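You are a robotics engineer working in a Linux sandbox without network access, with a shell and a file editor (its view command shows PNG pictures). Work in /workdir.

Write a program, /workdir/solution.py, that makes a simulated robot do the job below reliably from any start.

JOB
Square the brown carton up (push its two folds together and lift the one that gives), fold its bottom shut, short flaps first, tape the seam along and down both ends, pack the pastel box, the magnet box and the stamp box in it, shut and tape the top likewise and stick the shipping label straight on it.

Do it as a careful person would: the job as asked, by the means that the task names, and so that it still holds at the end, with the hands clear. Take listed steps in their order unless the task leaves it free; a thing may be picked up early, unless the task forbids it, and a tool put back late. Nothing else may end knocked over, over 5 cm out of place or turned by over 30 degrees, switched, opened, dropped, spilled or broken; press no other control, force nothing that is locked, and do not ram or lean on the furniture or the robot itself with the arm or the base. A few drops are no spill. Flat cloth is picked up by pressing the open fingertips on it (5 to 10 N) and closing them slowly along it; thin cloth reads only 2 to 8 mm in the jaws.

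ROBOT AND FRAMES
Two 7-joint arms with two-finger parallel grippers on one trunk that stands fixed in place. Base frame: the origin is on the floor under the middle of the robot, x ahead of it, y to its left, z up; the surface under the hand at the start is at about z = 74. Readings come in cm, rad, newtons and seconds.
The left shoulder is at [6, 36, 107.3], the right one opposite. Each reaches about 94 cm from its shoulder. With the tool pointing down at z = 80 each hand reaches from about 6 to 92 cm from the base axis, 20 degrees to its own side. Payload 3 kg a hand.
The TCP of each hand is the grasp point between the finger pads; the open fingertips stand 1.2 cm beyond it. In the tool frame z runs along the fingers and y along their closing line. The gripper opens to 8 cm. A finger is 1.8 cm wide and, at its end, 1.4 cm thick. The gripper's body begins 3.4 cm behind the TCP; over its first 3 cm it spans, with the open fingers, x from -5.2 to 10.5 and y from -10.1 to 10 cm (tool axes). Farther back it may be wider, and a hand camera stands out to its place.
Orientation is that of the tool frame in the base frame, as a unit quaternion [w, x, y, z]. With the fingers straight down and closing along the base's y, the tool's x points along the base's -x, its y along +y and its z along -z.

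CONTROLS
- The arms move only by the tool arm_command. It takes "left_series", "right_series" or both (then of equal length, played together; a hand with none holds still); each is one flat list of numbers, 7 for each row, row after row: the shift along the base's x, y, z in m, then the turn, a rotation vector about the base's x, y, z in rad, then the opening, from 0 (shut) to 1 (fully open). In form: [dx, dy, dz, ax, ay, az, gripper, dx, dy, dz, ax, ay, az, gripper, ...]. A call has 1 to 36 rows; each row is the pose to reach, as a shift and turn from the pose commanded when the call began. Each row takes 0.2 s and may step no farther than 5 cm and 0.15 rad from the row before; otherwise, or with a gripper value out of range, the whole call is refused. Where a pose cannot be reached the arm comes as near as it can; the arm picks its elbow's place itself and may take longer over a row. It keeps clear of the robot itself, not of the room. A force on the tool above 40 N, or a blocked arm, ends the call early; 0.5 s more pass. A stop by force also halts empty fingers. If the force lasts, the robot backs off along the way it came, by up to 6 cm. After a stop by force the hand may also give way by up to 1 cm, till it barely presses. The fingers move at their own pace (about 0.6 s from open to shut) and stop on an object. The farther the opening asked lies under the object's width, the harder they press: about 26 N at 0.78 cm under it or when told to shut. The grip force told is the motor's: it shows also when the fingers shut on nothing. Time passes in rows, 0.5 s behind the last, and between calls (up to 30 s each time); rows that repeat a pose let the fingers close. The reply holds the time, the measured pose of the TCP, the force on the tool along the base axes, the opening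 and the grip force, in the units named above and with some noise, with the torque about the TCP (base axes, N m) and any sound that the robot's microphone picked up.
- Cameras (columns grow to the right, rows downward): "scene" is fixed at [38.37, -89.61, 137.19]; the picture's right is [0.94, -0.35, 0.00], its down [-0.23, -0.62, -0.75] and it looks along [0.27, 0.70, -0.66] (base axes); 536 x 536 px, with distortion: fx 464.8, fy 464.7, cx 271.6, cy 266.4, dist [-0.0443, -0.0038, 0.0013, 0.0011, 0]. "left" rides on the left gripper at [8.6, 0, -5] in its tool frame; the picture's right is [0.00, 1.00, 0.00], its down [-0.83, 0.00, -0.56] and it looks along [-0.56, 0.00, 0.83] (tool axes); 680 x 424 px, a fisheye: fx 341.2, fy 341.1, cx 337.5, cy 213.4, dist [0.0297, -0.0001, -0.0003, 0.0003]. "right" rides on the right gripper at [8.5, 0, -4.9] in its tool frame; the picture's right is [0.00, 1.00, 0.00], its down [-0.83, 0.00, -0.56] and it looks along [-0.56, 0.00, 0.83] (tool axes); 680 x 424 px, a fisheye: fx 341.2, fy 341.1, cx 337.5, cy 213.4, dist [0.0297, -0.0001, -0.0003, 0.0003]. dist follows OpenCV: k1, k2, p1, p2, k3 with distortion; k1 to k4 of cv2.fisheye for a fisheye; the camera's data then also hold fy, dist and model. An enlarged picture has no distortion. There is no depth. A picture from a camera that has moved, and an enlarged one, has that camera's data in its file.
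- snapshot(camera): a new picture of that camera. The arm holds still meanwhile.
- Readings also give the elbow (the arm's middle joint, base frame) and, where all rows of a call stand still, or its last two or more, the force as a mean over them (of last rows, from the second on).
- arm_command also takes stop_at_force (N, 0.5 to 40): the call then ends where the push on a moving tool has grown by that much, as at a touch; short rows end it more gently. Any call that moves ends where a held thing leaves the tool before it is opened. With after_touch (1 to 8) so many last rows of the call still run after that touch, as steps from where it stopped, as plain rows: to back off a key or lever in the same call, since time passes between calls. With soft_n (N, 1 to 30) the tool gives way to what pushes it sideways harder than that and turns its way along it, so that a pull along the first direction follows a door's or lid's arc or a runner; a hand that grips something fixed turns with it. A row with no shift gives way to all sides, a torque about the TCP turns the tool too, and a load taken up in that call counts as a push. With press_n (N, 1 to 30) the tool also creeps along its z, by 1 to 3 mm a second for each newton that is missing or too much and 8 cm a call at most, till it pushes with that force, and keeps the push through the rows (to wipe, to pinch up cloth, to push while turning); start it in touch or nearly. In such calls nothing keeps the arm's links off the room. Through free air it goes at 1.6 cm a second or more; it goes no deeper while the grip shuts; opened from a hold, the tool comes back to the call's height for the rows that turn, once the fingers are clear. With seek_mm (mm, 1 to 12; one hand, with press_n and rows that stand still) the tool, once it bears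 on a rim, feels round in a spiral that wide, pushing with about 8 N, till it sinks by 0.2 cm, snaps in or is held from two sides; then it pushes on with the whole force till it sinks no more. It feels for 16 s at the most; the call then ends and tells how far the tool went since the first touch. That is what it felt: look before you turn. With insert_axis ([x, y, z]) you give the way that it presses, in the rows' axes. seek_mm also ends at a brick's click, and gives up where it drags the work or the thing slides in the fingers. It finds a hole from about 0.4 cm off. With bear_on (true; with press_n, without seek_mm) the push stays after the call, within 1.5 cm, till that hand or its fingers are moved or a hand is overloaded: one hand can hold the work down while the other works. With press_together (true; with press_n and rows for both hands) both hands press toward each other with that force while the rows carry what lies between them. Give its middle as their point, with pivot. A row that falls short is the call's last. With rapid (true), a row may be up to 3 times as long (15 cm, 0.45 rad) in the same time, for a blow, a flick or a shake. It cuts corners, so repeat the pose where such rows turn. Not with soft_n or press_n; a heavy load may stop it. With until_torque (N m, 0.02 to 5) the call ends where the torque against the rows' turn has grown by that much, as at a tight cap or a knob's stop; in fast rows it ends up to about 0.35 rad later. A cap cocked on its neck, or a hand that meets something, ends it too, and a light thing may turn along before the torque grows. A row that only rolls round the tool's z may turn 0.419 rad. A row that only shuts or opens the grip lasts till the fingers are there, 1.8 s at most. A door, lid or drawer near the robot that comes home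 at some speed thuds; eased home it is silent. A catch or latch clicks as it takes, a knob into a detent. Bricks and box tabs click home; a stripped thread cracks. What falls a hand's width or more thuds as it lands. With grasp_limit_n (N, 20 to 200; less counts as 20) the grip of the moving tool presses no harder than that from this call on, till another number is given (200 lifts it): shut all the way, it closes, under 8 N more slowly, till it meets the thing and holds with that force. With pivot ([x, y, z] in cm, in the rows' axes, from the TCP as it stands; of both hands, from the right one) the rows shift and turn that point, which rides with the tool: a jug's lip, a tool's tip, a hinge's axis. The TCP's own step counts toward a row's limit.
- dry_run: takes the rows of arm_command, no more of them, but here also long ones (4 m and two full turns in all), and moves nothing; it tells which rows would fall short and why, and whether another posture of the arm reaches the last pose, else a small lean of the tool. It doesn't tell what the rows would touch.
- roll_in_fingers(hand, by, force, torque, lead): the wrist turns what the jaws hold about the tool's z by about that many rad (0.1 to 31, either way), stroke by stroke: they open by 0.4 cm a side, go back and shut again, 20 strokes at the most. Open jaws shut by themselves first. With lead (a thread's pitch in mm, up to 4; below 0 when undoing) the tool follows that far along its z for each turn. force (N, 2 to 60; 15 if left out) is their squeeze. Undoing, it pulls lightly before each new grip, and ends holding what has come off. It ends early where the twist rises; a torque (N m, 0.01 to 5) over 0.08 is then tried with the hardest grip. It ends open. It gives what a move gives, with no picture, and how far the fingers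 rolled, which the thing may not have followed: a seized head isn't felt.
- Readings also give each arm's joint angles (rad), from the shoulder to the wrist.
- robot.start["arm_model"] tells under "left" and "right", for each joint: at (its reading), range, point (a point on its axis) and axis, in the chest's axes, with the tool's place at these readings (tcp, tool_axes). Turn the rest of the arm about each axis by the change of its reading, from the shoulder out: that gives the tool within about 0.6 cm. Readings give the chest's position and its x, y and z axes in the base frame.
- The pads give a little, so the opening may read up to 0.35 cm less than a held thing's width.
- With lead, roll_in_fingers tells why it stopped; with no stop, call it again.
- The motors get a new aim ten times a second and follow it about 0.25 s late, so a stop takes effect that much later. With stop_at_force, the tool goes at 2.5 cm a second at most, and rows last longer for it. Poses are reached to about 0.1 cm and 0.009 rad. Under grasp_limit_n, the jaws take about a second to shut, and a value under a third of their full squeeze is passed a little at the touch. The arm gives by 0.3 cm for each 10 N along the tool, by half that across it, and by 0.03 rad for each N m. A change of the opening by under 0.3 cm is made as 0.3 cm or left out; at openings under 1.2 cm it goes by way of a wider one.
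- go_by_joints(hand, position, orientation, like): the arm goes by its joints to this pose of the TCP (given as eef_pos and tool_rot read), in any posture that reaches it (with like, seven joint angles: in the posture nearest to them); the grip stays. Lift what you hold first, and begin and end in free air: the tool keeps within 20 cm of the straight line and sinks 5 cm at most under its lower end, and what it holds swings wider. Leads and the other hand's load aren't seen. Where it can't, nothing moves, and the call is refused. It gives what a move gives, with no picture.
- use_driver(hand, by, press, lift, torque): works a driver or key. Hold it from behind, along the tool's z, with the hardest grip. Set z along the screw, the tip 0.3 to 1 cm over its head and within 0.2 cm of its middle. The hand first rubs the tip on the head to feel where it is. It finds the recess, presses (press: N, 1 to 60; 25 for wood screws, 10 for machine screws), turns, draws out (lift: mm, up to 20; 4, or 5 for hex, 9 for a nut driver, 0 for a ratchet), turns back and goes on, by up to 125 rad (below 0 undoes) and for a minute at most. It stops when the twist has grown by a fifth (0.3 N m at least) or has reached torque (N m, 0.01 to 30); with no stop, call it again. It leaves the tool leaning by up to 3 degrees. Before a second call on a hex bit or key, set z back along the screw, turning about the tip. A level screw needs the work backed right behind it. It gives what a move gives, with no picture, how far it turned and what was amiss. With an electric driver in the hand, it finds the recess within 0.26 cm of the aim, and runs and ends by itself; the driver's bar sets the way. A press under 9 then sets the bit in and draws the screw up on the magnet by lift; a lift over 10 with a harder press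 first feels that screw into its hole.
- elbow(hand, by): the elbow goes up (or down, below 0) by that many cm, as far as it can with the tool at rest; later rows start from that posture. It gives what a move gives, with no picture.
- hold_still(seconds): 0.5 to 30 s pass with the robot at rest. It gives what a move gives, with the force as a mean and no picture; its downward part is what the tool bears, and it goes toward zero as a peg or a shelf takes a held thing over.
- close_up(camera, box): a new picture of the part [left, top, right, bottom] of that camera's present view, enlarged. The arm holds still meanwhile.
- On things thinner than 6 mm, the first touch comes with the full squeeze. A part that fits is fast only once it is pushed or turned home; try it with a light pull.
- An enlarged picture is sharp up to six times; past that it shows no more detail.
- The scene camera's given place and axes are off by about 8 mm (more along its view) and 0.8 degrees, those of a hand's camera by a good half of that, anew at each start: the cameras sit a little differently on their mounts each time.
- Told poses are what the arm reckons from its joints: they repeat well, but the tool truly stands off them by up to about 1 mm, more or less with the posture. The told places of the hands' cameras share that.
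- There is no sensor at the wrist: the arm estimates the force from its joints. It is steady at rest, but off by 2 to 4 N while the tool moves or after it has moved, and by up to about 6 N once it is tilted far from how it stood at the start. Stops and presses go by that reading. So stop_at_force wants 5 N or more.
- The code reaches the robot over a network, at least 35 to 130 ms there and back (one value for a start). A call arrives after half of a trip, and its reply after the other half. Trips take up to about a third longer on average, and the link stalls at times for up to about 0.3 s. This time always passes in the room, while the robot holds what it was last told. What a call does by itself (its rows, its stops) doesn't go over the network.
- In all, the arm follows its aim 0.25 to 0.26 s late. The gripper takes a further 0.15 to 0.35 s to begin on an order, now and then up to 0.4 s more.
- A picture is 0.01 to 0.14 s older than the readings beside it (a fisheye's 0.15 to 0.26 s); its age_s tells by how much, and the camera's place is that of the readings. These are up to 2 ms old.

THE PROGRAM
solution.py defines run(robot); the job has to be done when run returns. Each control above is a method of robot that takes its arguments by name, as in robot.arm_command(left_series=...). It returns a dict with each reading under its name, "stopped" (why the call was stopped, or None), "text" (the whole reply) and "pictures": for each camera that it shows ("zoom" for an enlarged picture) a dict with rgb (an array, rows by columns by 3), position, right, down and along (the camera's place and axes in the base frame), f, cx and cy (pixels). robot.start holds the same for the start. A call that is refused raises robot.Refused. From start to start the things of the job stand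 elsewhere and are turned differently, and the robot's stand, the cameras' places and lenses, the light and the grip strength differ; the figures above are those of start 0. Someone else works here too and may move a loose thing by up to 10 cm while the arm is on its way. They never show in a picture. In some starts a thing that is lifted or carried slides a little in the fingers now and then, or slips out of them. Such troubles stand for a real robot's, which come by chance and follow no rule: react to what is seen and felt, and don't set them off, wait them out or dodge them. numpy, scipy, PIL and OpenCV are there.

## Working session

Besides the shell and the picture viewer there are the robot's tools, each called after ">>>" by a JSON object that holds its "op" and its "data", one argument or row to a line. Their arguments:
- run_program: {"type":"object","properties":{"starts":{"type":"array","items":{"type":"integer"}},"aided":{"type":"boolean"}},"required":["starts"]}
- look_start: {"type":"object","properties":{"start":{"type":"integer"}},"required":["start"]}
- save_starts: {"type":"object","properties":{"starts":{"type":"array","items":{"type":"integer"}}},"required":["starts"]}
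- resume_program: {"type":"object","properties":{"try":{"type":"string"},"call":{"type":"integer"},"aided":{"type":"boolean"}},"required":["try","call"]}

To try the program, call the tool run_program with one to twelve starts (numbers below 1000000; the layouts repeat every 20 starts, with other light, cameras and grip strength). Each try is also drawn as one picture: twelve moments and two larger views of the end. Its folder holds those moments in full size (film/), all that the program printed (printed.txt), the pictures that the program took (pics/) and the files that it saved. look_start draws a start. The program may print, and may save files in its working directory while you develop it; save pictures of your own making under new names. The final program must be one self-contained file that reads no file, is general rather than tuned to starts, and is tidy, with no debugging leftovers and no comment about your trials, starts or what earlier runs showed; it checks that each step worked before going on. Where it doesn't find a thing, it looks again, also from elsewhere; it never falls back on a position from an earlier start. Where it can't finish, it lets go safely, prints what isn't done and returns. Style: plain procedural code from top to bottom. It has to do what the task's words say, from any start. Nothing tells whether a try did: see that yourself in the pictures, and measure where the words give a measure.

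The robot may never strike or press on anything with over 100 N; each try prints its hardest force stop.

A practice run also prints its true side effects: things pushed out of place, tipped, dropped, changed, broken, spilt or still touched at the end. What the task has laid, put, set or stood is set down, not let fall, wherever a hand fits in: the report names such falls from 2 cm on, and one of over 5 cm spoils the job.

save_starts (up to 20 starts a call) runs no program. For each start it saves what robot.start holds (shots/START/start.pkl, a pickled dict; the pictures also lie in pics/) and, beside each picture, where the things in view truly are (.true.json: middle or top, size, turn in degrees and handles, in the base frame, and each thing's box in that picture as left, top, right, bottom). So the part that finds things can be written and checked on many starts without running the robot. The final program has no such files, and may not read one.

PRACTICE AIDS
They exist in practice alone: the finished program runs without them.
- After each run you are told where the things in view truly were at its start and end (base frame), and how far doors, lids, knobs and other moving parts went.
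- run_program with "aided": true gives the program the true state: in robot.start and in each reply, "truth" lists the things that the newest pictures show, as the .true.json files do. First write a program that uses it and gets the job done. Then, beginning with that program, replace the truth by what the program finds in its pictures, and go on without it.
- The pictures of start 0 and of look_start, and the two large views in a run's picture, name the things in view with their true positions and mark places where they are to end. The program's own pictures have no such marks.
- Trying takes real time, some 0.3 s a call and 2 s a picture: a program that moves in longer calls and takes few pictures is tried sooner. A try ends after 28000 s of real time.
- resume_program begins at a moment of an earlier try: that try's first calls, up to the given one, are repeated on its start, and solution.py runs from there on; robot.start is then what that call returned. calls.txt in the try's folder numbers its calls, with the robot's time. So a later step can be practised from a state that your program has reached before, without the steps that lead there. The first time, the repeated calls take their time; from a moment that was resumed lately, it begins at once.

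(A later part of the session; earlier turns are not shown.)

```bash
cd /workdir; cat src/a_base.py src/d_clear.py
```

```text
"""Squares a flat carton up, tapes its bottom, packs three boxes, tapes its top and labels it.

Lengths are in cm and angles in degrees. A pose is (position, rotation matrix); a way point is
(position, rotation, opening), where None keeps the value before.
"""
import re

import cv2
import numpy as np
from scipy.optimize import least_squares
from scipy.spatial.transform import Rotation

HANDS = ('left', 'right')
SIDES = (('left', 1), ('right', -1))
X, Y, Z = np.eye(3)
TABLE = 74.0
TIP = 1.2                   # fingertips beyond the TCP
S = {}                      # the robot, its last readings and commands, and what has been seen


class Failed(Exception):
    """A step that could not be done."""


class Slipped(Failed):
    """A tool has left the fingers."""


def need(ok, trouble):
    if not ok:
        raise Failed(trouble)


# ---------------------------------------------------------------- geometry

def V(*values):
    return np.array(values, float)


def sin(deg):
    return np.sin(np.radians(deg))


def cos(deg):
    return np.cos(np.radians(deg))


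def unit(v):
    return v / np.linalg.norm(v, axis=-1, keepdims=True)


def turn_by(vector):
    return Rotation.from_rotvec(vector).as_matrix()


def rot(axis, deg):
    return turn_by(axis * np.radians(deg))


def rotvec(R):
    return Rotation.from_matrix(R).as_rotvec()


def frame(z, x):
    z = unit(z)
    x = unit(x - z * (x @ z))
    return np.column_stack([x, np.cross(z, x), z])


def down(yaw):
    """Fingers straight down; at yaw 0 they close along y and the camera is on the robot's side."""
    return rot(Z, yaw) @ frame(-Z, -X)


def azimuth(v):
    return float(np.degrees(np.arctan2(v[1], v[0])))


def wrap(deg, period=360):
    return (deg + period / 2) % period - period / 2


def site(x, y, yaw, face=1):
    """A frame that lies on the table; with face -1 it is mirrored, as for a thing on its other side."""
    return V(x, y, TABLE), rot(Z, yaw) * V(1, np.sign(face), 1)


def plan_of(B):
    return V(B[0][0], B[0][1], azimuth(B[1][:, 0]))


def to_base(B, points):
    return B[0] + np.asarray(points, float) @ B[1].T


def to_frame(B, points):
    return (np.asarray(points, float) - B[0]) @ B[1]


def way_in(B, point, R, opening=None):
    """The way point for a pose of the tool in the frame B."""
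    return to_base(B, point), B[1] @ R, opening


def tips_at(B, point, R, opening=None):
    """The way point that puts the fingertips at a point of the frame B."""
    return way_in(B, point - R[:, 2] * TIP, R, opening)


def raised(way, by):
    return (way[0] + Z * by,) + tuple(way[1:])


# ---------------------------------------------------------------- arm model

SHOULDER = V(6, 36, 107.3)
JOINT_LOW = V(-2.86, -1.73, -2.86, 0.1, -2.86, -0.58, -3.65)
JOINT_HIGH = V(2.86, 1.73, 2.86, 3.04, 2.86, 3.12, 2.08)
MIRROR = V(1, -1, 1)


def postures(p, R):
    """Every posture of the left arm that reaches a pose, sampled over the last joint.

    Returns the joint angles and the places of elbow and wrist, counted from the shoulder.
    """
    q7 = np.linspace(JOINT_LOW[6], JOINT_HIGH[6], 200)
    c, s = np.cos(q7)[:, None], np.sin(q7)[:, None]
    x6, y6 = c * R[:, 0] + s * R[:, 1], c * R[:, 1] - s * R[:, 0]
    wrist = p + 8.8 * x6 - 20.7 * R[:, 2] - SHOULDER
    upper, fore = np.hypot(8.25, 31.6), np.hypot(8.25, 38.4)
    with np.errstate(invalid='ignore'):
        bend = np.arccos(((wrist ** 2).sum(1) - upper ** 2 - fore ** 2) / (2 * upper * fore))
        q4 = bend + np.arctan2(8.25, 31.6) + np.arctan2(8.25, 38.4)
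        c4, s4 = np.cos(q4)[:, None], np.sin(q4)[:, None]
        across, along = 8.25 * c4 - 31.6 * s4 - 8.25, 8.25 * s4 + 31.6 * c4 + 38.4
        wx, wz = (wrist * x6).sum(1), wrist @ R[:, 2]
        spread = np.arccos(along[:, 0] / np.hypot(wx, wz))
    found = []
    for k in (1, -1):
        t = np.arctan2(wx, wz) + k * spread
        z4 = np.sin(t)[:, None] * x6 + np.cos(t)[:, None] * R[:, 2]
        x4 = (wrist - along * z4) / across
        y4 = np.cross(z4, x4)
        x3, z3 = c4 * x4 + s4 * z4, c4 * z4 - s4 * x4
        q5 = np.arctan2((y6 * x4).sum(1), (y6 * y4).sum(1))
        for m in (1, -1):
            q = [np.arctan2(-m * z3[:, 1], m * z3[:, 0]), m * np.arccos(np.clip(z3[:, 2], -1, 1)),
                 np.arctan2(-m * y4[:, 2], -m * x3[:, 2]), q4, q5, (1 - t) % (2 * np.pi) - 1, q7]
            found.append(np.column_stack(q + [8.25 * x3 + 31.6 * z3, wrist]))
    found = np.vstack(found)
    found = found[np.all((found[:, :7] > JOINT_LOW) & (found[:, :7] < JOINT_HIGH), 1)]
    return found[:, :7], found[:, 7:10], found[:, 10:]


def posture(hand, p, R, near=None):
    """The easiest posture for a pose, also near another if given: (strain, joint angles, elbow, wrist). Under 1 is comfortable."""
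    m = MIRROR if hand == 'right' else np.ones(3)
    q, elbow, wrist = postures(p * m, R * np.outer(m, m))
    if not len(q):
        return 20 + abs(np.linalg.norm(p * m - 20.7 * R[:, 2] * m - SHOULDER) - 50), None, None, None
    n = unit(wrist)
    out, up = unit(elbow - n * (elbow * n).sum(1)[:, None]), unit(Z - n * n[:, 2:])
    swing = np.arccos(np.clip((out * up).sum(1), -1, 1))
    room = np.minimum(q - JOINT_LOW, JOINT_HIGH - q).min(1)
    strain = (swing ** 2 + 0.11 * q[:, 4] ** 2 + 0.1 * q[:, 2] ** 2
              + (np.maximum(0, 0.3 - room) / 0.2) ** 2 + (np.maximum(0, 0.9 - q[:, 3]) / 0.2) ** 2)
    i = np.argmin(strain if near is None else strain + 0.3 * ((q - near) ** 2).sum(1))
    return float(strain[i]), q[i], (SHOULDER + elbow[i]) * m, (SHOULDER + wrist[i]) * m


# ---------------------------------------------------------------- moving

def note(reply):
    S['read'].update(reply)
    return reply


def pos(hand):
    return V(*S['read'][hand + '_eef_pos'])


def ori(hand):
    return Rotation.from_quat(np.roll(S['read'][hand + '_tool_rot'], -1)).as_matrix()


def force(hand):
    return V(*S['read'][hand + '_contact_force'])


def width(hand):
    return S['read'][hand + '_gripper_width']


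def aim(hand):
    """The pose last commanded."""
    return S['aim'][hand]


def settle_aim(hand, p, R, reply):
    """Books the commanded pose, which is the measured one after a stop; tells whether the hand got there."""
    off, twist = np.linalg.norm(pos(hand) - p), np.linalg.norm(rotvec(ori(hand) @ R.T))
    short = hand + ' hand out of reach' in reply['text'] and (off > 0.2 + 0.04 * np.linalg.norm(force(hand)) or twist > 0.03)
    S['aim'][hand] = (pos(hand), ori(hand)) if reply['stopped'] or short else (p, R)
    return not reply['stopped'] and not (short and (off > 1.0 or twist > 0.1))


def rows_through(ways, step, turn):
    """Cuts the way points of one or both hands into rows, the same number for each hand."""
    rows = {h: [] for h in ways}
    last = {h: aim(h) + (S['opening'][h],) for h in ways}
    for points in zip(*ways.values()):
        goal = {h: [old if new is None else new for old, new in zip(last[h], tuple(w) + (None, None))]
                for h, w in zip(ways, points)}
        shift = {h: goal[h][0] - last[h][0] for h in ways}
        swing = {h: rotvec(goal[h][1] @ last[h][1].T) for h in ways}
        n = max(max(np.linalg.norm(shift[h]) / step, np.linalg.norm(swing[h]) / np.radians(turn)) for h in ways)
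        n = max(1, int(np.ceil(n - 1e-6)))
        for h in ways:
            rows[h] += [(last[h][0] + shift[h] * k / n, turn_by(swing[h] * k / n) @ last[h][1], goal[h][2])
                        for k in range(1, n + 1)]
        last = goal
    return rows


def move(ways, step=4.0, turn=8.0, **options):
    """Leads the hands through their way points; tells whether they got to the end."""
    while all(ways.values()):
        rows, series = rows_through(ways, step, turn), {}
        for h in rows:
            p0, R0 = aim(h)
            series[h + '_series'] = [float(v) for p, R, opening in rows[h][:36]
                                     for v in (*(p - p0) / 100, *rotvec(R @ R0.T), np.clip(opening / 8, 0, 1))]
        reply = note(S['robot'].arm_command(**series, **options))
        short = re.search(r'out of reach.*?row (\d+)', reply['text'])
        played, arrived = int(short[1]) if short else 36, True
        for h in rows:
            p, R, S['opening'][h] = rows[h][:played][-1]
            arrived &= settle_aim(h, p, R, reply)
        if not arrived:
            return False
        ways = {h: rows[h][played:] for h in rows}
    return True


def go(hand, *points, **options):
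    return move({hand: points}, **options)


def shift(hand, by, **options):
    return go(hand, (aim(hand)[0] + by,), **options)


def grip(hand, opening):
    go(hand, (None, None, opening))


def fly(hand, way, then=None, anyhow=True):
    """Goes through free air to a way point, in a posture that also suits the next one; tells whether it got there.

    Where the arm finds no way into that posture, it goes straight or, without anyhow, stays.
    """
    p, R = way[:2]
    q = posture(hand, p, R, then and posture(hand, *then[:2])[1])[1]
    need(q is not None, 'the %s hand cannot reach %s' % (hand, np.round(p)))
    if np.abs(q - S['read'][hand + '_joint angles']).max() > 0.7:
        try:
            reply = note(S['robot'].go_by_joints(hand=hand, position=p.tolist(), like=q.tolist(),
                                                 orientation=np.roll(Rotation.from_matrix(R).as_quat(), 1).tolist()))
            need(settle_aim(hand, p, R, reply), 'the %s arm met something on its way' % hand)
        except S['robot'].Refused:
            if not anyhow:
                return False
    return go(hand, way)


def wait(seconds):
    note(S['robot'].hold_still(seconds=seconds))


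def begin(robot):
    S.clear()
    S.update(robot=robot, read=dict(robot.start), mount={h: np.zeros(6) for h in HANDS},
             cast={h: np.zeros(2) for h in HANDS})
    S['aim'] = {h: (pos(h), ori(h)) for h in HANDS}
    S['opening'] = {h: min(8.0, width(h)) for h in HANDS}


# ---------------------------------------------------------------- keeping clear

BODY_BALLS = V(*[(0, y, z, 2.2) for y in np.linspace(-8.2, 8.2, 7) for z in (-5.6, -8.6)], (-3.4, 0, -6.6, 2.2),
               (5.5, 0, -7.5, 1.6), (9.8, 0, -7.1, 2.1), (0, 0, -14, 4.8), (0, 0, -20, 5.4))


def hand_balls(p, R, opening):
    """A hand as balls (x, y, z, radius); the first four are its fingers."""
    fingers = [(0, s * (opening / 2 + out), z, r) for s in (1, -1) for out, z, r in ((0.7, 0.3, 1.0), (1.3, -2, 1.6))]
    balls = np.vstack([fingers, BODY_BALLS])
    return np.column_stack([to_base((p, R), balls[:, :3]), balls[:, 3]])


def arm_balls(elbow, wrist):
    return V(*[(*(wrist + (elbow - wrist) * t), 6.0) for t in (0, 0.2, 0.4, 0.6, 0.8, 1)])


def obstacles(*leave_out):
    """What stands about, as blocks (frame, low corner, high corner)."""
    card, gun, label = (site(*S[name]) for name in ('card', 'gun', 'label'))
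    things = {'card': [((card[0], card[1] @ rot(Y, CARD_LEAN)), (0, -21, 0), (8, 21, 31))],
              'trunk': [(site(0, 0, 0), (-8, -25, 26), (8, 25, 45)), (site(0, 0, 0), (-3, -3, -70), (3, 3, 26))],
              'gun': [(gun, (-15.4, -2.9, 0), (-2, -0.7, 4.5)), (gun, (-3.5, -4.6, 0), (9.2, 6.3, 5.8)),
                      (gun, (9, -6.3, 0), (15.4, 0, 5.8))],
              'label': [(label, (-3.4, -6, 0), (8.6, 6, LABEL_HEIGHT)), (label, (-5.7, -3.8, 7), (0, 3.8, LABEL_HEIGHT))]}
    for name, (place, size) in S['boxes'].items():
        things[name] = [(site(*place), (-size[0] / 2, -size[1] / 2, 0), (size[0] / 2, size[1] / 2, size[2]))]
    return [part for name, parts in things.items() if name not in leave_out for part in parts]


def carton_blocks(B, flaps=SPLAYED):
    """The carton with its top open, as blocks."""
    blocks = [(B, (*-HALF, 0), (*HALF, TOP_UP))]
    for yaw, out, half, flap in zip((90, -90, 0, 180), HALF[[1, 1, 0, 0]], HALF[[0, 0, 1, 1]], flaps):
        hinge = to_base(B, rot(Z, yaw) @ V(out, 0, TOP_UP - 0.4))
        blocks.append(((hinge, B[1] @ rot(Z, yaw) @ rot(Y, -flap)), (-0.3, -half, 0), (0.3, half, FLAP)))
    return blocks


def crowding(balls, blocks, margin):
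    """Grows as balls come nearer to blocks than the margin."""
    total = 0.0
    for B, low, high in blocks:
        local = to_frame(B, balls[:, :3])
        out = np.maximum(V(*low) - local, local - V(*high))
        gap = (np.linalg.norm(np.maximum(out, 0), axis=1) + np.minimum(out.max(1), 0) - balls[:, 3]).min()
        total += max(0.0, margin - gap) ** 2
    return total


def burden(ways, blocks, margin=2.0):
    """How awkward way points are: strain of the arms, and nearness to the table, to blocks and to each other."""
    total = 0.0
    for points in zip(*ways.values()):
        arms = []
        for hand, (p, R, opening) in zip(ways, points):
            strain, _, elbow, wrist = posture(hand, p, R)
            balls = hand_balls(p, R, opening)
            if elbow is not None:
                balls = np.vstack([balls, arm_balls(elbow, wrist)])
            low = (balls[4:, 2] - balls[4:, 3] - TABLE)[balls[4:, 0] + balls[4:, 3] > S['table'][0]].min(initial=9)
            total += max(0.0, strain - 0.7) + crowding(balls, blocks, margin) + max(0.0, 1.5 - low) ** 2
            arms.append(balls[-8:])
        if len(arms) == 2:
            gap = np.linalg.norm(arms[0][:, None, :3] - arms[1][:, :3], axis=2) - arms[0][:, 3:] - arms[1][:, 3]
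            total += max(0.0, 4 - gap.min()) ** 2
    return total


def outline_balls(B, half, heights):
    """The upright sides of a block on the table, as small balls."""
    t = np.linspace(-1, 1, 15)[:, None]
    ring = np.vstack([k * V(*a) + t * V(*b) for a, b in (((1, 0), (0, 1)), ((0, 1), (1, 0))) for k in (1, -1)]) * half
    points = np.vstack([np.column_stack([ring, np.full(len(ring), z)]) for z in heights])
    return np.column_stack([to_base(B, points), np.zeros(len(points))])
```

```bash
cd /workdir; cat src/c_find.py; grep -n "def " src/b_see.py; sed -n '/^def carton_blocks/,/^def splay_long/p' src/e_ways.py | head -5; grep -n "^def \|^[A-Z_, ]* = " src/e_ways.py
```

```text
# ---------------------------------------------------------------- finding things

BOXES = {'pastel box': ('teal', (11.0, 4.8, 2.6)), 'magnet box': ('yellow', (8.2, 5.0, 3.2)),
         'stamp box': ('purple', (6.6, 4.6, 3.6))}
FLAT = V(12.65, 18.55)      # half sizes of the flat carton: bottom to top flaps, fold to fold
HALF = V(11.36, 7.85)       # half sizes of the standing carton
FLAP = 7.5
BOTTOM_UP, TOP_UP = 17.88, 10.5     # the carton's height with the uppermost flaps shut
UPRIGHT, SPLAYED, SHUT = V(0, 0, 0, 0), V(-70, -70, -17, -17), V(90, 90, 90, 90)
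LABEL = V(5.7, 3.8)         # half sizes of the label
LABEL_HEIGHT = 7.5
CARD_LEAN = 31


def slab(half, low, high):
    return block((-half[0], -half[1], low), (half[0], half[1], high))


def find_table(pictures):
    """The table top's near, right and left edge."""
    seen, grid = plan_map(pictures, 'table', TABLE)
    solid = cv2.morphologyEx((seen > 0.4).astype(np.uint8), cv2.MORPH_OPEN, np.ones((5, 5), np.uint8))
    _, parts, stats, _ = cv2.connectedComponentsWithStats(solid)
    top = grid[(parts > 0) & (stats[parts, cv2.CC_STAT_AREA] > 0.25 * stats[1:, cv2.CC_STAT_AREA].max())]
    near = np.percentile(top[:, 0], 1)
    return (near, *np.percentile(top[top[:, 0] < near + 25, 1], [0.3, 99.7]))


def on_table(pictures, kind, height):
    """The plan map of a kind of surface at a height over the table, without what lies beside the table."""
    seen, grid = plan_map(pictures, kind, TABLE + height)
    near, right, left = S['table']
    return seen * ((grid[..., 0] > near - 3) & (grid[..., 1] > right) & (grid[..., 1] < left)), grid


def find_card(pictures):
    """The middle of the instruction card's foot."""
    face = V((0, -21, 0), (0, 21, 0), (10 * sin(CARD_LEAN), 21, 10 * cos(CARD_LEAN)),
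             (10 * sin(CARD_LEAN), -21, 10 * cos(CARD_LEAN)))
    starts = [(x, y, 0) for x in np.arange(S['table'][0] + 30, 96, 4) for y in np.arange(-45, 0, 7)]
    views = [(p, np.minimum(evidence(p, 'thing') * 0.4 + np.maximum(evidence(p, 'card'), 0) * 0.6, 1)) for p in pictures]
    place, fill = fit_shape(views, lambda: face[None], starts, (3, 4, 4), 5)
    return place if fill > 0.3 else None


def lying_shape(angle):
    """The carton on one long wall, its walls opened to this angle."""
    rise = V(0, -15 * cos(angle), 15 * sin(angle) + 0.45)
    ring = V((0, -3.55, 0.15), (0, 18.55, 0.15))
    ring = np.vstack([ring, ring[::-1] + rise])
    after, end = np.roll(ring, -1, 0), X * FLAT[0]
    return np.stack([ring - end, ring + end, after + end, after - end], 1)


def find_flat(pictures):
    """The flat carton. Its x runs from the bottom to the top flaps; the slots lie toward its +y."""
    x, y, _ = strongest(*on_table(pictures, 'cardboard', 1), 14)
    starts = [(x, y, yaw) for yaw in range(-80, 100, 15)]
    place, fill = fit_shape(views_of(pictures, 'cardboard'), lambda: lying_shape(2), starts, (2, 2, 4))
    if fill < 0.6:
        return None
    along, across = np.meshgrid(np.r_[-11:-6:0.5, 6:11:0.5], np.arange(2.3, 4.7, 0.1))
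    depth = []
    for s in (1, -1):
        points = to_base(site(*place), np.stack([along, s * across, np.full_like(along, 1.2)], -1))
        lines = [np.log(sample(p, p['rgb'][..., 1].astype(np.float32), points) + 5).mean(1) for p in pictures
                 if sample(p, free_view(p), points).min() > 0.9]
        depth.append(np.mean([np.median(line) - line.min() for line in lines] or [0]))
    return V(*place[:2], wrap(place[2] + 180 * np.argmax(depth)))


def find_lying(pictures, near):
    """The lying carton near a place: (x, y, yaw, angle of its walls) and how well it fits."""
    starts = [(*near[:3], angle) for angle in (2, 30, 62)]
    return fit_shape(views_of(pictures, 'cardboard'), lying_shape, starts, (2, 2, 4, 8), 7)


def standing_shape(top, angle, *flaps):
    """The standing carton; the flaps are the long ones at +y and -y and the short ones at +x and -x."""
    wall, end = V(cos(angle), sin(angle), 0) * HALF[1], X * HALF[0]
    sides = ((wall, end, Y, top - 0.2), (-wall, end, -Y, top - 0.2),
             (end, wall, V(sin(angle), -cos(angle), 0), top - 0.6), (-end, wall, V(-sin(angle), cos(angle), 0), top - 0.6))
    faces = [V(wall + end, wall - end, -wall - end, end - wall) + Z * (top - 0.6)]
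    for (middle, half, outward, height), flap in zip(sides, flaps):
        hinge, short = middle + Z * height, half - unit(half) * 0.45
        edge = hinge + FLAP * (Z * cos(flap) - outward * sin(flap))
        faces += [V(middle - half, middle + half, hinge + half, hinge - half), V(hinge - short, hinge + short, edge + short, edge - short)]
    return V(*faces)


def find_standing(pictures, near, top, flaps, angle=None):
    """The standing carton near a place: (x, y, yaw, angle of its walls, four flaps) and how well it fits."""
    steps = (1.5, 1.5, 4, 6 * (angle is not None), 10, 10, 10, 10)
    views = views_of(pictures, 'carton')
    for spread in ((0,), (0, -1, 1, -2, 2)):
        starts = [(*(near[:3] + V(6 * i, 6 * j, 20 * k)), angle or 90, *flaps) for i in spread for j in spread for k in spread]
        q, fill = fit_shape(views, lambda *q: standing_shape(top, *q), starts, steps)
        if fill > 0.9:
            break
    return q, fill


STANDING = 2        # the tape gun's face when it stands on its edge


def lying_gun(x, y, yaw, face):
    """The tape gun's frame. It lies flat on its side plate (face 1), or on its roll with the handle tipped down."""
    p, R = site(x, y, yaw, face)
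    return (p, R) if face > 0 else (p + R @ V(0.25, 0, -0.2), R @ rot(Y, -4.7))


def gun_shape(face):
    """What shows red of the tape gun: its handle and its hub, both partly hidden when the side plate is up."""
    if face > 0:
        return np.vstack([block((-15.1, -2.8, 1.7), (-2.4, -0.8, 4.4)), drum(3.65, 0.85, 3.6, 5.35, 5.45)])
    faces = np.vstack([block((-15.1, -2.8, 1.7), (-4.4, -0.8, 4.4)), block((1.4, 2.5, 5.2), (5.9, 3.9, 5.3))])
    return to_frame(site(0, 0, 0), to_base(lying_gun(0, 0, 0, face), faces))


def standing_gun_shape():
    """The handle and the roll of a tape gun that stands on its roller, with its side plate toward +y."""
    faces = np.vstack([block((-15.1, -2.8, 1.4), (-2.4, -0.8, 4.4)), drum(3.65, 0.85, 5.4, 0.6, 5.3)]) - Z * 2.9
    faces = faces @ (rot(Y, -6.4) @ rot(X, 90)).T
    return faces - Z * faces[..., 2].min()


def find_gun(pictures, fallen=True):
    """The tape gun's (x, y, yaw, face); its x runs from the handle to the roller.

    One that has fallen may also stand, or lie on its other face.
    """
    pictures = [p for p in pictures if p['hand'] == 'right']
    x, y, _ = strongest(*on_table(pictures, 'red', 5), 4)
    red = views_of(pictures, 'red')
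    both = [(p, closed(np.maximum(seen, evidence(p, 'tape')), 19)) for p, seen in red]
    for face, least in ((1, 0.6), (STANDING, 0.45), (-1, 0.6))[:3 if fallen else 1]:
        views, shape = (both, standing_gun_shape()) if face == STANDING else (red, gun_shape(face))
        marks = [(3.7, 0.85)] if face == 1 else [(-12, 1.8), (-9.5, 1.8), (-7, 1.8), (3.7, -3.2)]
        starts = [(*(V(x, y, 0) - rot(Z, yaw) @ V(*mark, 0))[:2], yaw) for yaw in range(-180, 180, 10) for mark in marks]
        place, fill = fit_shape(views, lambda: shape, starts, (1, 1, 4))
        if fill > least:
            return V(*place, face)
    return None


def find_box(pictures, name, near=None, floor=0.0):
    """A box's (x, y, yaw) and its length, width and height as it lies. Cardboard may hide a part of it."""
    colour, size = BOXES[name]
    x, y = strongest(*on_table(pictures, colour, 2.5), 5)[:2] if near is None else near[:2]
    views, own = [], [evidence(p, colour) for p in pictures]
    for p, coloured in zip(pictures, own):
        others = np.max([evidence(p, c) for c, _ in BOXES.values() if c != colour] + [evidence(p, 'red'), evidence(p, 'dark')], 0)
        seen = closed(np.maximum(evidence(p, 'thing') - np.maximum(others, 0), coloured), 3)
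        reach = 0.8 * size[1] * p['f'] / np.linalg.norm(p['position'] - V(x, y, TABLE))
        by_colour = cv2.distanceTransform((coloured <= 0.2).astype(np.uint8), cv2.DIST_L2, 3) < reach
        views.append((p, seen * np.where(seen > 0, by_colour, evidence(p, 'cardboard') < 0)))
    starts = [(x + dx, y + dy, yaw) for yaw in range(0, 180, 20) for dx, dy in ((0, 0), (2, 0), (-2, 0), (0, 2), (0, -2))]
    shape = slab(V(*size) / 2, floor, floor + size[2])
    place, fill = fit_shape(views, lambda: shape, starts, (1, 1, 8))
    masks = [silhouette(p, to_base(site(*place), shape)) for p in pictures]
    shown = max((mask * (seen > 0)).sum() / (mask.sum() + 1) for (_, seen), mask in zip(views, masks))
    coloured = max((mask * (seen > 0)).sum() / (mask.sum() + 1) for seen, mask in zip(own, masks))
    return (place, V(*size)) if fill > 0.5 and shown > 0.55 and coloured > 0.04 else None


def shows_inside(pictures, B, name):
    """Whether a box's colour shows through the mouth of the open carton."""
    mouth = to_base(B, slab(HALF - 0.5, TOP_UP - 0.5, TOP_UP - 0.5)[4:5])
    return sum((silhouette(p, mouth) * (evidence(p, BOXES[name][0]) > 0.3)).sum()
               * (np.linalg.norm(p['position'] - to_base(B, Z * 5)) / p['f']) ** 2 for p in pictures) > 4


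def tape_shows(pictures, B, line):
    """Whether the carton differs in colour or gloss, all along a line of points, from what lies on both sides."""
    across = np.arange(-6.5, 6.6, 0.5)
    points, aside = to_base(B, V(*line)[:, None] + across[:, None] * Y), np.abs(across)
    contrast = 0
    for p in pictures:
        rg, gb, level = colours(p)
        for values in (sample(p, image, points) for image in (rg, gb, np.log(level) / 2)):
            contrast = contrast + np.abs(np.median(values[:, aside < 1.3], 1) - np.median(values[:, aside > 3.9], 1))
    return contrast.min() > 0.13


def find_sheet(pictures, x, y, height):
    """The label lying level near (x, y) at a height over the table, or None."""
    starts = [(x, y, yaw) for yaw in range(0, 180, 15)]
    sheet = slab(LABEL, height, height)[4:5]
    views = [(p, closed(evidence(p, 'label'), 5)) for p in pictures]
    place, fill = fit_shape(views, lambda: sheet, starts, (1.5, 1.5, 6))
    return place if fill > 0.6 else None


def label_hangs(picture, tool):
    """Whether the label shows beyond the fingertips of the other hand, from which it droops a little."""
    across, along = np.meshgrid(np.arange(-3, 3.1, 0.3), np.arange(3, 9.1, 0.3))
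    points = to_base(tool, np.stack([across, 0.5 - 0.26 * along, along], -1))
    return np.mean(sample(picture, evidence(picture, 'label'), points) > 0) > 0.35


def find_label(pictures):
    """The label on its feeder; its x points from the end that stands out into the feeder."""
    dark, grid = on_table(pictures, 'dark', 6)
    x, y, _ = strongest(cv2.GaussianBlur(dark, (0, 0), 8) * on_table(pictures, 'label', LABEL_HEIGHT)[0], grid, 6)
    place = find_sheet(pictures, x, y, LABEL_HEIGHT)
    if place is None:
        return None
    body = block((-3.3, -6, 0), (8.5, 6, LABEL_HEIGHT))
    views = views_of(pictures, 'dark')
    dark = [sum((e * silhouette(p, to_base(site(*place[:2], place[2] + k), body))).sum() for p, e in views) for k in (0, 180)]
    return V(*place[:2], wrap(place[2] + 180 * np.argmax(dark)))
10:def block(low, high):
16:def drum(x, y, radius, low, high):
25:def snap(hand):
33:def camera_of(picture, mount=None):
40:def project(picture, points, camera=None):
50:def sample(picture, image, points):
56:def silhouette(picture, faces, camera=None):
65:def free_view(picture):
79:def colours(picture):
86:def evidence(picture, kind):
91:    def all_of(*tests):
94:    def any_of(*tests):
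97:    def wood():
100:    def cardboard():
103:    def tape():
106:    def white(share):
124:def table_grid(step, z=TABLE):
129:def plan_map(pictures, kind, z, step=0.5):
136:def learn_cast(pictures):
151:def grain_matches(pictures, step, reach):
178:def calibrate(pictures):
187:        def misfit(mounts):
201:def climb(score, start, steps, rounds):
217:def fit_shape(views, shape, starts, steps, rounds=6):
224:    def masks(q):
228:    def score(q):
238:def views_of(pictures, kind):
242:def closed(seen, size):
247:def strongest(seen, grid, blur):
8:BOTTOM_WALLS, OPEN_WALLS, TOP_WALLS = (15, 30), (14, 45), (8.5, 28)     # height and lean of sliding hands
9:LABEL_ASIDE = 3.3           # from the seam to the label's middle
10:FINGER = 0.92               # half a finger's width
13:def pair(ways_of):
17:def sideways(s, lean):
22:def fold_ways(F, angle=2):
30:        R = sideways(s, lean_a if s > 0 else lean_c)
42:def pinch_way(B, s, wall, angle, back=0.0, lift=0.0, opening=0):
44:    R = rot(Z, -90) @ sideways(s, 28)
49:def stand_up_ways(F, angle, B):
54:    R = F[1] @ frame(V(cos(21), -sin(21), 0), Y)
64:def short_flap_ways(B, top, splay):
67:        R = rot(Y, s * 10) @ down(-90)
77:def flap_way(B, s, hinge, angle, out, lean=30, side=1, gap=0.0):
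79:    R = sideways(s, lean)
85:def splay_ways(B, hinge, deepest, lean):
95:def splay_long_ways(B):
99:def splay_short_ways(B):
103:def raise_long_ways(B, flaps):
107:            R = sideways(s, np.interp(angle, (-70, -10), (0, 30)))
117:def shut_long_ways(B, top, angle):
124:def press_way(B, top, x, y, up, yaw, lean=30, opening=8):
129:def hold_way(B, top, aside, up):
134:def steady_way(B, top, up):
139:def wall_way(B, s, height, lean, gap):
141:    R = sideways(s, lean)
145:def tumble_way(B, s, spot, turned, gap, lift=0.0, slant=13):
153:def tumble_ways(B, turned):
161:def box_grip(along, lean=15):
166:def packing_way(B, x):
171:ROLLER, HUB = V(14.1, -5.0, 2.9), V(3.65, 0.85, 5.45)       # in the tape gun's frame
173:TAPE_NEAR = ((5, 8, 5), (16, 8, 5), (14.5, -5.3, 5))
174:TAPE_OVER = ((11.7, -0.4, 5), (11.6, 0.6, 5), (11.3, 1.3, 5), (11.1, 2.7, 5))
175:TAPE_ROUND = ((-13.8, 1, 5), (-13.8, 0.6, 58), (-13.8, -1.6, 58), (-13.5, -1.6, 58))
176:TAPE_CUT = ((-13, -5.2, 58), (-13.5, -5.2, 22), (-18, -4.6, 22), (-18, 12, 22))
179:def gun_frame(B, top, x, up, swing, push=0.0):
181:    R = rot(Y, -swing) @ np.column_stack([-Z, X, -Y])
185:def gun_way(G, opening=0):
189:def end_ways(B, top):
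195:def turning_way(x, y, yaw, face, opening=0):
197:    G = lying_gun(x, y, yaw, face)
201:def label_grip(dip, slew):
206:def peel_ways(L, slew=0):
212:def laying_ways(B, slew=0):
220:def home_ways(x, y):
228:def every(ways, picks):
232:def room_burden(B, half=HALF, heights=(2,), overhang=0.0):
238:def walls_burden(B, height, lean):
242:def opening_burden(F):
247:def standing_burden(F, B):
252:def folding_burden(B):
257:def taping_burden(B, top):
265:def tumbling_burden(B):
270:def box_grasp(name, place, carton):
279:def packing_burden(B):
287:def labelling_burden(B):
292:def straying(q, start, yaw):
298:def best_place(burden_at, start, yaw):
303:def slide_path(start, first, second, yaw):
310:def best_slide(burden_at, start, yaw, walls):
```

```bash
cd /workdir; sed -n 158,170p src/e_ways.py; sed -n 218,315p src/e_ways.py; sed -n 79,122p src/b_see.py; sed -n 200,249p src/b_see.py; cat dev/h.py | head -80
```

```text
    return pair(lambda s: [tumble_way(B, s, spot, *stage) for stage in stages])


def box_grip(along, lean=15):
    """Fingers down across a box, leaning along it so that the camera is raised."""
    return frame(along * sin(lean) - Z * cos(lean), along)


def packing_way(B, x):
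    """The lowest that the hand can go in the carton; off its middle the gripper's body stays over the rim."""
    return to_base(B, V(x, -0.3, 7.9 if x else 3.6)), box_grip(-B[1][:, 1]), 6




def home_ways(x, y):
    """Both hands high beside a place, their cameras toward it."""
    return pair(lambda s: [(V(x - 3, y + s * 21, TABLE + 35), sideways(s, 8), 8)])


# ---------------------------------------------------------------- choosing where to work
# Each *_burden tells how awkward a step would be with the carton at a place.

def every(ways, picks):
    return {hand: [points[i] for i in picks] for hand, points in ways.items()}


def room_burden(B, half=HALF, heights=(2,), overhang=0.0):
    """For the carton itself: near other things, or over the table's edge."""
    balls = outline_balls(B, half, heights)
    return 3 * crowding(balls, obstacles(), 2.5) + 3 * max(0.0, S['table'][0] - overhang - balls[:, 0].min()) ** 2


def walls_burden(B, height, lean):
    return burden(pair(lambda s: [wall_way(B, s, height, lean, 1.5)]), obstacles()) + room_burden(B)


def opening_burden(F):
    return (burden(every(fold_ways(F), (0, 10, 15)), obstacles(), 1.5) + room_burden(F, FLAT, (1,), 4) / 2
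            + burden(every(stand_up_ways(F, 62, site(*plan_of(F)[:2], 90)), (0, 2)), obstacles()))


def standing_burden(F, B):
    return (burden(every(stand_up_ways(F, 62, B), (5, -1)), obstacles()) + room_burden(B, V(14, 7.5))
            + burden(pair(lambda s: [pinch_way(B, s, -1, angle, back=3) for angle in (64, 138)]), obstacles()))


def folding_burden(B):
    return (burden(pair(lambda s: [pinch_way(B, s, 1, angle, back=3) for angle in (90, 138)]), obstacles()) + walls_burden(B, *BOTTOM_WALLS)
            + burden(every(short_flap_ways(B, BOTTOM_UP, 0), (0, 8)), obstacles()))


def taping_burden(B, top):
    guns = [gun_frame(B, top, *stage) for stage in (*TAPE_NEAR[1:], TAPE_ROUND[3], TAPE_CUT[0], TAPE_CUT[2])]
    roll = V(*[(*to_base(G, V(3.7, 0.85, 2.9)), 5.8) for G in guns])
    return (burden({'right': [gun_way(G) for G in guns]}, obstacles('gun')) + crowding(roll, obstacles('gun'), 3)
            + burden({'left': [hold_way(B, top, 0, 0), steady_way(B, top, 0)]}, obstacles())
            + walls_burden(B, top - 2.5, 30))


def tumbling_burden(B):
    return (sum(burden(every(tumble_ways(B, turned), (0, 7, 13)), obstacles()) for turned in (0, 90))
            + walls_burden(B, *OPEN_WALLS) + room_burden(B, V(14.5, 7.85), (4,), 3))


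def box_grasp(name, place, carton):
    """The easier of the two ways to take a box that lies at a place beside the carton: (burden, way point)."""
    size = S['boxes'][name][1]
    blocks = obstacles(name) + carton
    lifting = crowding(outline_balls(site(*place), size[:2] / 2, (2, 10, 12, 14, 17)), carton, 1.5)
    ways = [(V(*place[:2], TABLE + size[2] + 0.15), box_grip(rot(Z, place[2] + k) @ X), min(8, size[1] + 2.0)) for k in (0, 180)]
    return min(((lifting + burden({'left': [way, raised(way, 6)]}, blocks, S['caution']), way) for way in ways), key=lambda choice: choice[0])


def packing_burden(B):
    ways = (every(splay_long_ways(B), (0, 9)), every(splay_short_ways(B), (0, 9)), {'left': [packing_way(B, 0)]},
            every(short_flap_ways(B, TOP_UP, 15), (0, 8)), every(raise_long_ways(B, SPLAYED), (0, 6)))
    return (sum(burden(w, obstacles()) for w in ways) + walls_burden(B, *OPEN_WALLS) + walls_burden(B, *TOP_WALLS)
            + room_burden(B, V(11, 14.5), (7, 12), 9)
            + sum(crowding(V((*place[:2], TABLE + 10, 3)), carton_blocks(B), 9) for place, _ in S['boxes'].values()) / 25)


def labelling_burden(B):
    return (burden(every(laying_ways(B), (1, 8)), obstacles()) + walls_burden(B, *TOP_WALLS)
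            + burden(every(peel_ways(site(*S['label'])), (0, 1, 6)), carton_blocks(B)[:1], 3))


def straying(q, start, yaw):
    """A mild wish to stay near the start, near the usual yaw and where both arms reach well."""
    return (0.006 * np.hypot(*(q - start)[:2]) ** 2 + 0.004 * (q[2] - yaw) ** 2
            + 0.012 * np.hypot(q[0] - 57, q[1] + 23) ** 2)


def best_place(burden_at, start, yaw):
    """The (x, y, yaw) near a start, and near the given yaw, where a step is least awkward."""
    return climb(lambda q: -burden_at(site(*q)) - straying(q, start, yaw), V(*start[:2], yaw), V(4, 4, 8), 3)[0]


def slide_path(start, first, second, yaw):
    """Between two flat hands the carton can only be shifted across and turned: shift, turn, shift."""
    middle = to_base(site(*start), Y * first)[:2]
    path = [V(*start), *(V(*middle, a) for a in np.linspace(start[2], yaw, 7))]
    return path + [V(*to_base(site(*path[-1]), Y * second)[:2], yaw)]


def best_slide(burden_at, start, yaw, walls):
    def ease(q):
        path = [site(*p) for p in slide_path(start, *q)]
        return -(burden_at(path[-1]) + sum(walls_burden(B, *walls) for B in path[1::3]) / 2
                 + 0.004 * (q[0] ** 2 + q[1] ** 2) + straying(plan_of(path[-1]), start, yaw))
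    return slide_path(start, *climb(ease, (0, 0, yaw), V(4, 4, 8), 3)[0])
def colours(picture):
    """Log ratios red/green and green/blue without the camera's colour cast, and the green level."""
    rgb = cv2.GaussianBlur(picture['rgb'].astype(np.float32), (0, 0), 0.9) + 4
    cast = S['cast'][picture['hand']].astype(np.float32)
    return np.log(rgb[..., 0] / rgb[..., 1]) - cast[0], np.log(rgb[..., 1] / rgb[..., 2]) - cast[1], rgb[..., 1]


def evidence(picture, kind):
    """For each pixel, from -1 to 1, how much it looks like a kind of surface."""
    rg, gb, level = colours(picture)
    brown = rg - 0.55 * gb

    def all_of(*tests):
        return np.clip(np.min(tests, 0), -1, 1)

    def any_of(*tests):
        return np.max(tests, 0)

    def wood():
        return all_of((-0.042 - brown) / 0.02, (gb - 0.25) / 0.08, (0.75 - gb) / 0.1, (rg + 0.05) / 0.04)

    def cardboard():
        return all_of((brown + 0.042) / 0.02, (gb - 0.2) / 0.08, (0.25 - brown) / 0.08)

    def tape():
        return all_of((gb - 0.65) / 0.15, (rg - 0.3) / 0.08, (0.8 - rg) / 0.1)

    def white(share):
        lit = np.percentile(level[::4, ::4], 80)
        return all_of((0.22 - np.abs(gb)) / 0.08, (0.2 - np.abs(rg)) / 0.08, (level / lit - share) / 0.1)

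    kinds = {'wood': wood, 'tape': tape, 'cardboard': cardboard,
             'table': lambda: any_of(wood(), all_of((level - 220) / 15, (gb - 0.08) / 0.05)),
             'carton': lambda: any_of(cardboard(), tape()),
             'red': lambda: all_of((brown - 0.25) / 0.15, (rg - 0.35) / 0.1, (0.45 - np.abs(gb)) / 0.1),
             'thing': lambda: -any_of(all_of((gb - 0.22) / 0.1, (0.8 - gb) / 0.12, (rg + 0.03) / 0.08), cardboard()),
             'card': lambda: white(0.62),
             'label': lambda: white(0.72),
             'dark': lambda: all_of((0.1 - gb) / 0.1, (0.1 - rg) / 0.1, (rg + 0.35) / 0.1, (125 - level) / 20),
             'teal': lambda: all_of((-0.25 - rg) / 0.12, (0.3 - np.abs(gb)) / 0.1),
             'yellow': lambda: all_of((-0.2 - brown) / 0.06, (gb - 0.54) / 0.1, (0.27 - np.abs(rg)) / 0.05),
             'purple': lambda: all_of((-0.15 - gb) / 0.12, (rg - 0.08) / 0.08)}
    return (kinds[kind]() * free_view(picture)).astype(np.float32)


def climb(score, start, steps, rounds):
    """Pattern search for the highest score, with steps that are halved from round to round."""
    best, top = V(*start), score(V(*start))
    for size in 0.5 ** np.arange(rounds):
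        moves = [k * size * step for step in np.diag(steps) if step.any() for k in (1, -1)]
        for _ in range(12):
            before = top
            for step in moves:
                value = score(best + step)
                if value > top:
                    best, top = best + step, value
            if top == before:
                break
    return best, top


def fit_shape(views, shape, starts, steps, rounds=6):
    """Fits (x, y, yaw, further sizes) of a shape to views, which are (picture, evidence) pairs.

    Returns the fit and how well its silhouette is filled, from -1 to 1; evidence of 0 does not count.
    """
    cameras = [camera_of(picture) for picture, _ in views]

    def masks(q):
        faces = to_base(site(*q[:3]), shape(*q[3:]))
        return [silhouette(picture, faces, camera) for (picture, _), camera in zip(views, cameras)]

    def score(q):
        return sum(cv2.mean(seen, mask)[0] * cv2.countNonZero(mask) for (_, seen), mask in zip(views, masks(q)))

    starts = sorted(starts, key=lambda q: -score(V(*q)))[:3]
    best = max((climb(score, q, V(*steps), 2) for q in starts), key=lambda found: found[1])[0]
    best, top = climb(score, best, V(*steps) / 2, rounds - 1)
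    area = sum(float((np.abs(seen) * mask).sum()) for (_, seen), mask in zip(views, masks(best)))
    return best, top / max(area, 300.0)


def views_of(pictures, kind):
    return [(p, evidence(p, kind)) for p in pictures]


def closed(seen, size):
    """Evidence with its gaps filled up to a size in pixels."""
    return cv2.morphologyEx(seen, cv2.MORPH_CLOSE, np.ones((size, size), np.uint8))


def strongest(seen, grid, blur):
    """Where a plan map is strongest after blurring over so many cells."""
    return grid.reshape(-1, 3)[np.argmax(cv2.GaussianBlur(seen, (0, 0), blur))]
import glob,pickle,json,time,sys
for _f in sorted(glob.glob('/workdir/src/[a-y]_*.py')): exec(compile(open(_f).read(),_f,'exec'))
def save(im,f='/workdir/pics/m.png'): cv2.imwrite(f,np.ascontiguousarray(np.clip(im,0,255).astype(np.uint8)[...,::-1] if im.ndim==3 else np.clip(im,0,255).astype(np.uint8)))
def tile(ims,cols):
    ims=list(ims)+[np.zeros_like(ims[0])]*(-len(ims)%cols)
    return np.vstack([np.hstack(ims[i:i+cols]) for i in range(0,len(ims),cols)])
def surveys():
    for f in sorted(glob.glob('/workdir/runs/04[78]*/survey.pkl')):
        n=int(f.split('start')[1].split('/')[0]); S.clear(); S['mount']={h:np.zeros(6) for h in HANDS}; S['cast']={h:np.zeros(2) for h in HANDS}
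        pics=pickle.load(open(f,'rb')); T={t['name']:t for p in pics for t in p['truth']}
        yield n,pics,T
def true_flat(T):
    t=T['brown carton']; yaw=t['yaw']+90; c=V(*t['centre'][:2],0)-rot(Z,yaw)@Y*7.5
    return V(c[0],c[1],yaw)
def true_place(t,dy=0): return V(*t['centre'][:2],t['yaw']+dy)
def err(a,b,per=360): return 'None' if a is None else '(%.2f %.2f %.1f)'%(a[0]-b[0],a[1]-b[1],wrap(a[2]-b[2],per))
def layout(n):
    T={}
    for c in ('left','right','scene'):
        d=json.load(open(f'/workdir/shots/{n%20}/pics/000_{c}.true.json'))
        d=d if isinstance(d,list) else d.get('things',d)
        T.update({t['name']:t for t in d})
    return T
_surveys=surveys
def surveys():
    for n,pics,T in _surveys(): yield n,pics,{**layout(n),**T}
def layouts():
    L=pickle.load(open('/workdir/dev/layouts.pkl','rb'))
    if L[3]['gun'] is None: L[3]['gun']=V(53,-56,10); L[4]['gun']=V(53,-66,10)
    L[17]['card']=V(86,-24,-6); L[7]['card']=V(90,-27,5); L[9]['card']=V(72,-28,-7)
    return L
def px(p): p=np.asarray(p); return np.stack([(42-p[...,1])*2.6,(102-p[...,0])*2.6],-1).astype(np.int32)
def draw(im,place,lo,hi,col,t=1):
    cv2.polylines(im,[px(to_base(site(*place),[(lo[0],lo[1],0),(hi[0],lo[1],0),(hi[0],hi[1],0),(lo[0],hi[1],0)]))],True,col,t)
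def draw_layout(n,l):
    im=np.full((240,300,3),255,np.uint8); cv2.putText(im,str(n),(4,16),0,0.5,(0,0,0),1)
    cv2.line(im,px(V(l['table'][0],42)).tolist(),px(V(l['table'][0],-80)).tolist(),(150,150,150))
    for s in (36,-36): cv2.circle(im,px(V(12,s)).tolist(),3,(0,0,0),-1)
    draw(im,l['card'],(0,-21),(16,21),(0,0,255)); draw(im,l['gun'],(-15.3,-2.9),(-2,-0.7),(255,0,0)); draw(im,l['gun'],(-3,-6.2),(15.3,6.2),(255,0,0))
    draw(im,l['flat'],-FLAT,FLAT,(160,110,50)); draw(im,l['label'],(-3.3,-6),(8.5,6),(0,0,0)); draw(im,l['label'],-LABEL,LABEL,(120,120,120))
    for b,c in zip(BOXES,((0,160,160),(200,180,0),(150,0,200))): draw(im,l[b],-V(*BOXES[b][1])/2,V(*BOXES[b][1])/2,c,2)
    cv2.rectangle(im,(0,0),(299,239),(0,0,0)); return im
def use_layout(l):
    S.update(table=l['table'],card=l['card'],gun=l['gun'],label=l['label'],boxes={b:(l[b],BOXES[b][1]) for b in BOXES})
def load_log(run):
    S['mount'],S['cast'],S['table'],L,P=pickle.load(open(glob.glob(f'/workdir/runs/{run}*/log.pkl')[0],'rb'))
    S['P']={p['n']:dict(p,truth=t) for p,t in P}
    return [(l[0],[S['P'][n] for n in l[1]])+l[2:] for l in L]
def crop(p,c,half=9,n=240,im=None):
    uv=project(p,V(*c)); r=int(half*p['f']/np.linalg.norm(V(*c)-p['position']))
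    M=np.float32([[n/2/r,0,n/2-uv[0]*n/2/r],[0,n/2/r,n/2-uv[1]*n/2/r]])
    return cv2.warpAffine(p['rgb'] if im is None else im,M,(n,n))
def ev_im(e): return np.dstack([np.clip(-e,0,1)*200,np.clip(e,0,1)*255,e*0]).astype(np.uint8)
def load_plain(run, survey=True):
    """pictures of an unaided run, by number"""
    from PIL import Image
    P={}
    for f in sorted(glob.glob(f'/workdir/runs/{run}/pics/*.png')):
        n,hand=f.split('/')[-1][:-4].split('_')[:2]
        if hand not in HANDS: continue
        p=json.load(open(f[:-4]+'.json')); p={k:(np.array(v) if isinstance(v,list) else v) for k,v in p.items()}
        A=np.column_stack([p['right'],p['down'],p['along']]); a=np.radians(34)
        M=np.column_stack([(0,1,0),(-np.cos(a),0,-np.sin(a)),(-np.sin(a),0,np.cos(a))])
        R=A@M.T
        p.update(rgb=np.array(Image.open(f).convert('RGB')),hand=hand,tool=R,tcp=p['position']-R@V(8.55,0,-4.95),opening=8,n=int(n))
        if int(n): P[int(n)]=p
    S['mount']={h:np.zeros(6) for h in HANDS}; S['cast']={h:np.zeros(2) for h in HANDS}
    first=list(P.values())[:6]
    if survey: learn_cast(first); calibrate(first); S['table']=find_table(first)
    return P
```

```bash
cd /workdir; ls runs | tail -14; cat dev/od.sh dev/lg.sh dev/b.sh; cat dev/f6.py
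```

```text
093_start219
094_start205
095_start200
095_start201
095_start202
095_start203
095_start205
095_start206
095_start207
095_start208
095_start210
095_start211
095_start216
095_start218
#!/bin/bash
# only the odd lines
/workdir/dev/lg.sh "$@" | grep -v " fs: \|best_\|find_lying\|seam_covered: True\|shows_inside: True\|heard: snap$\|find_box.*err \[-\?0[.0-9]*,-\?0[.0-9]*,\|find_gun: red ta \[\|SLID red" | awk '/^==/{h=$0;next}{if(h){print h;h=""};print}' | cut -c1-${W:-175}
#!/bin/bash
# condensed log: lg.sh run [from-step]
f=$(ls -d /workdir/runs/$1 /workdir/runs/$1* 2>/dev/null | awk "{print length, \$0}" | sort -n | head -1 | cut -d" " -f2)/log.txt
awk -v s="${2:-0}" -v e="${3:-99}" '/^== [0-9]/{on=($2>=s && $2<=e)} on' $f | grep -v "heard: rip\|^  File\|^    [a-z~^]\|^Traceback\|^     " | sed 's/find_standing/fs/; s/the commanded pose is now the measured one//; s/out of reach, approached as far as the arm can/OOR/; s/\.0\b//g; s/(1 is at the shoulder)//; s/(the readings are from after the stop).*//' | cut -c1-190
#!/bin/bash
# usage: b.sh 'python body of run(robot)' [extra file]
cd /workdir; cat src/[a-y]_*.py dev/z_dev.py $2 > solution.py; printf 'def run(robot):\n    global VERBOSE, QUIET, ECHO\n    %s\n' "$1" >> solution.py; python3 -m py_compile solution.py && python3 -m pyflakes solution.py 2>/dev/null | head
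from h import *
import h
np.set_printoptions(precision=1,suppress=True,linewidth=170)
fs=h.fit_shape; last=[0]
def spy(*a,**k):
    r=fs(*a,**k); last[0]=r[1]; return r
h.fit_shape=spy
E=[]
for run in sorted(glob.glob('/workdir/runs/091*')):
    run=run.split('/')[-1]
    try: L=load_log(run)
    except Exception as e: print(run,e); continue
    for name,pics,a,k,r,T in L:
        if name!='find_box': continue
        t=T.get(a[0]) or next((p['truth'][a[0]] for p in pics[::-1] if a[0] in p['truth']),None)
        n=find_box(pics,*a,**k)
        if t is None: print(run,a[0],'no truth',r,n); continue
        f=lambda r:None if r is None else V(*(r[0][:2]-t['centre'][:2]),wrap(r[0][2]-t['yaw'],180))
        eo,en=f(r),f(n)
        if eo is None or en is None or np.abs(en/(0.4,0.4,3)).max()>1: print(run,pics[-1]['n'],len(pics),a[0],eo,en,round(last[0],2))
        else: E.append((*eo,*en,last[0]))
E=np.array(E); print(len(E),np.sqrt((E**2).mean(0)).round(2).tolist(),E[:,-1].min())
```

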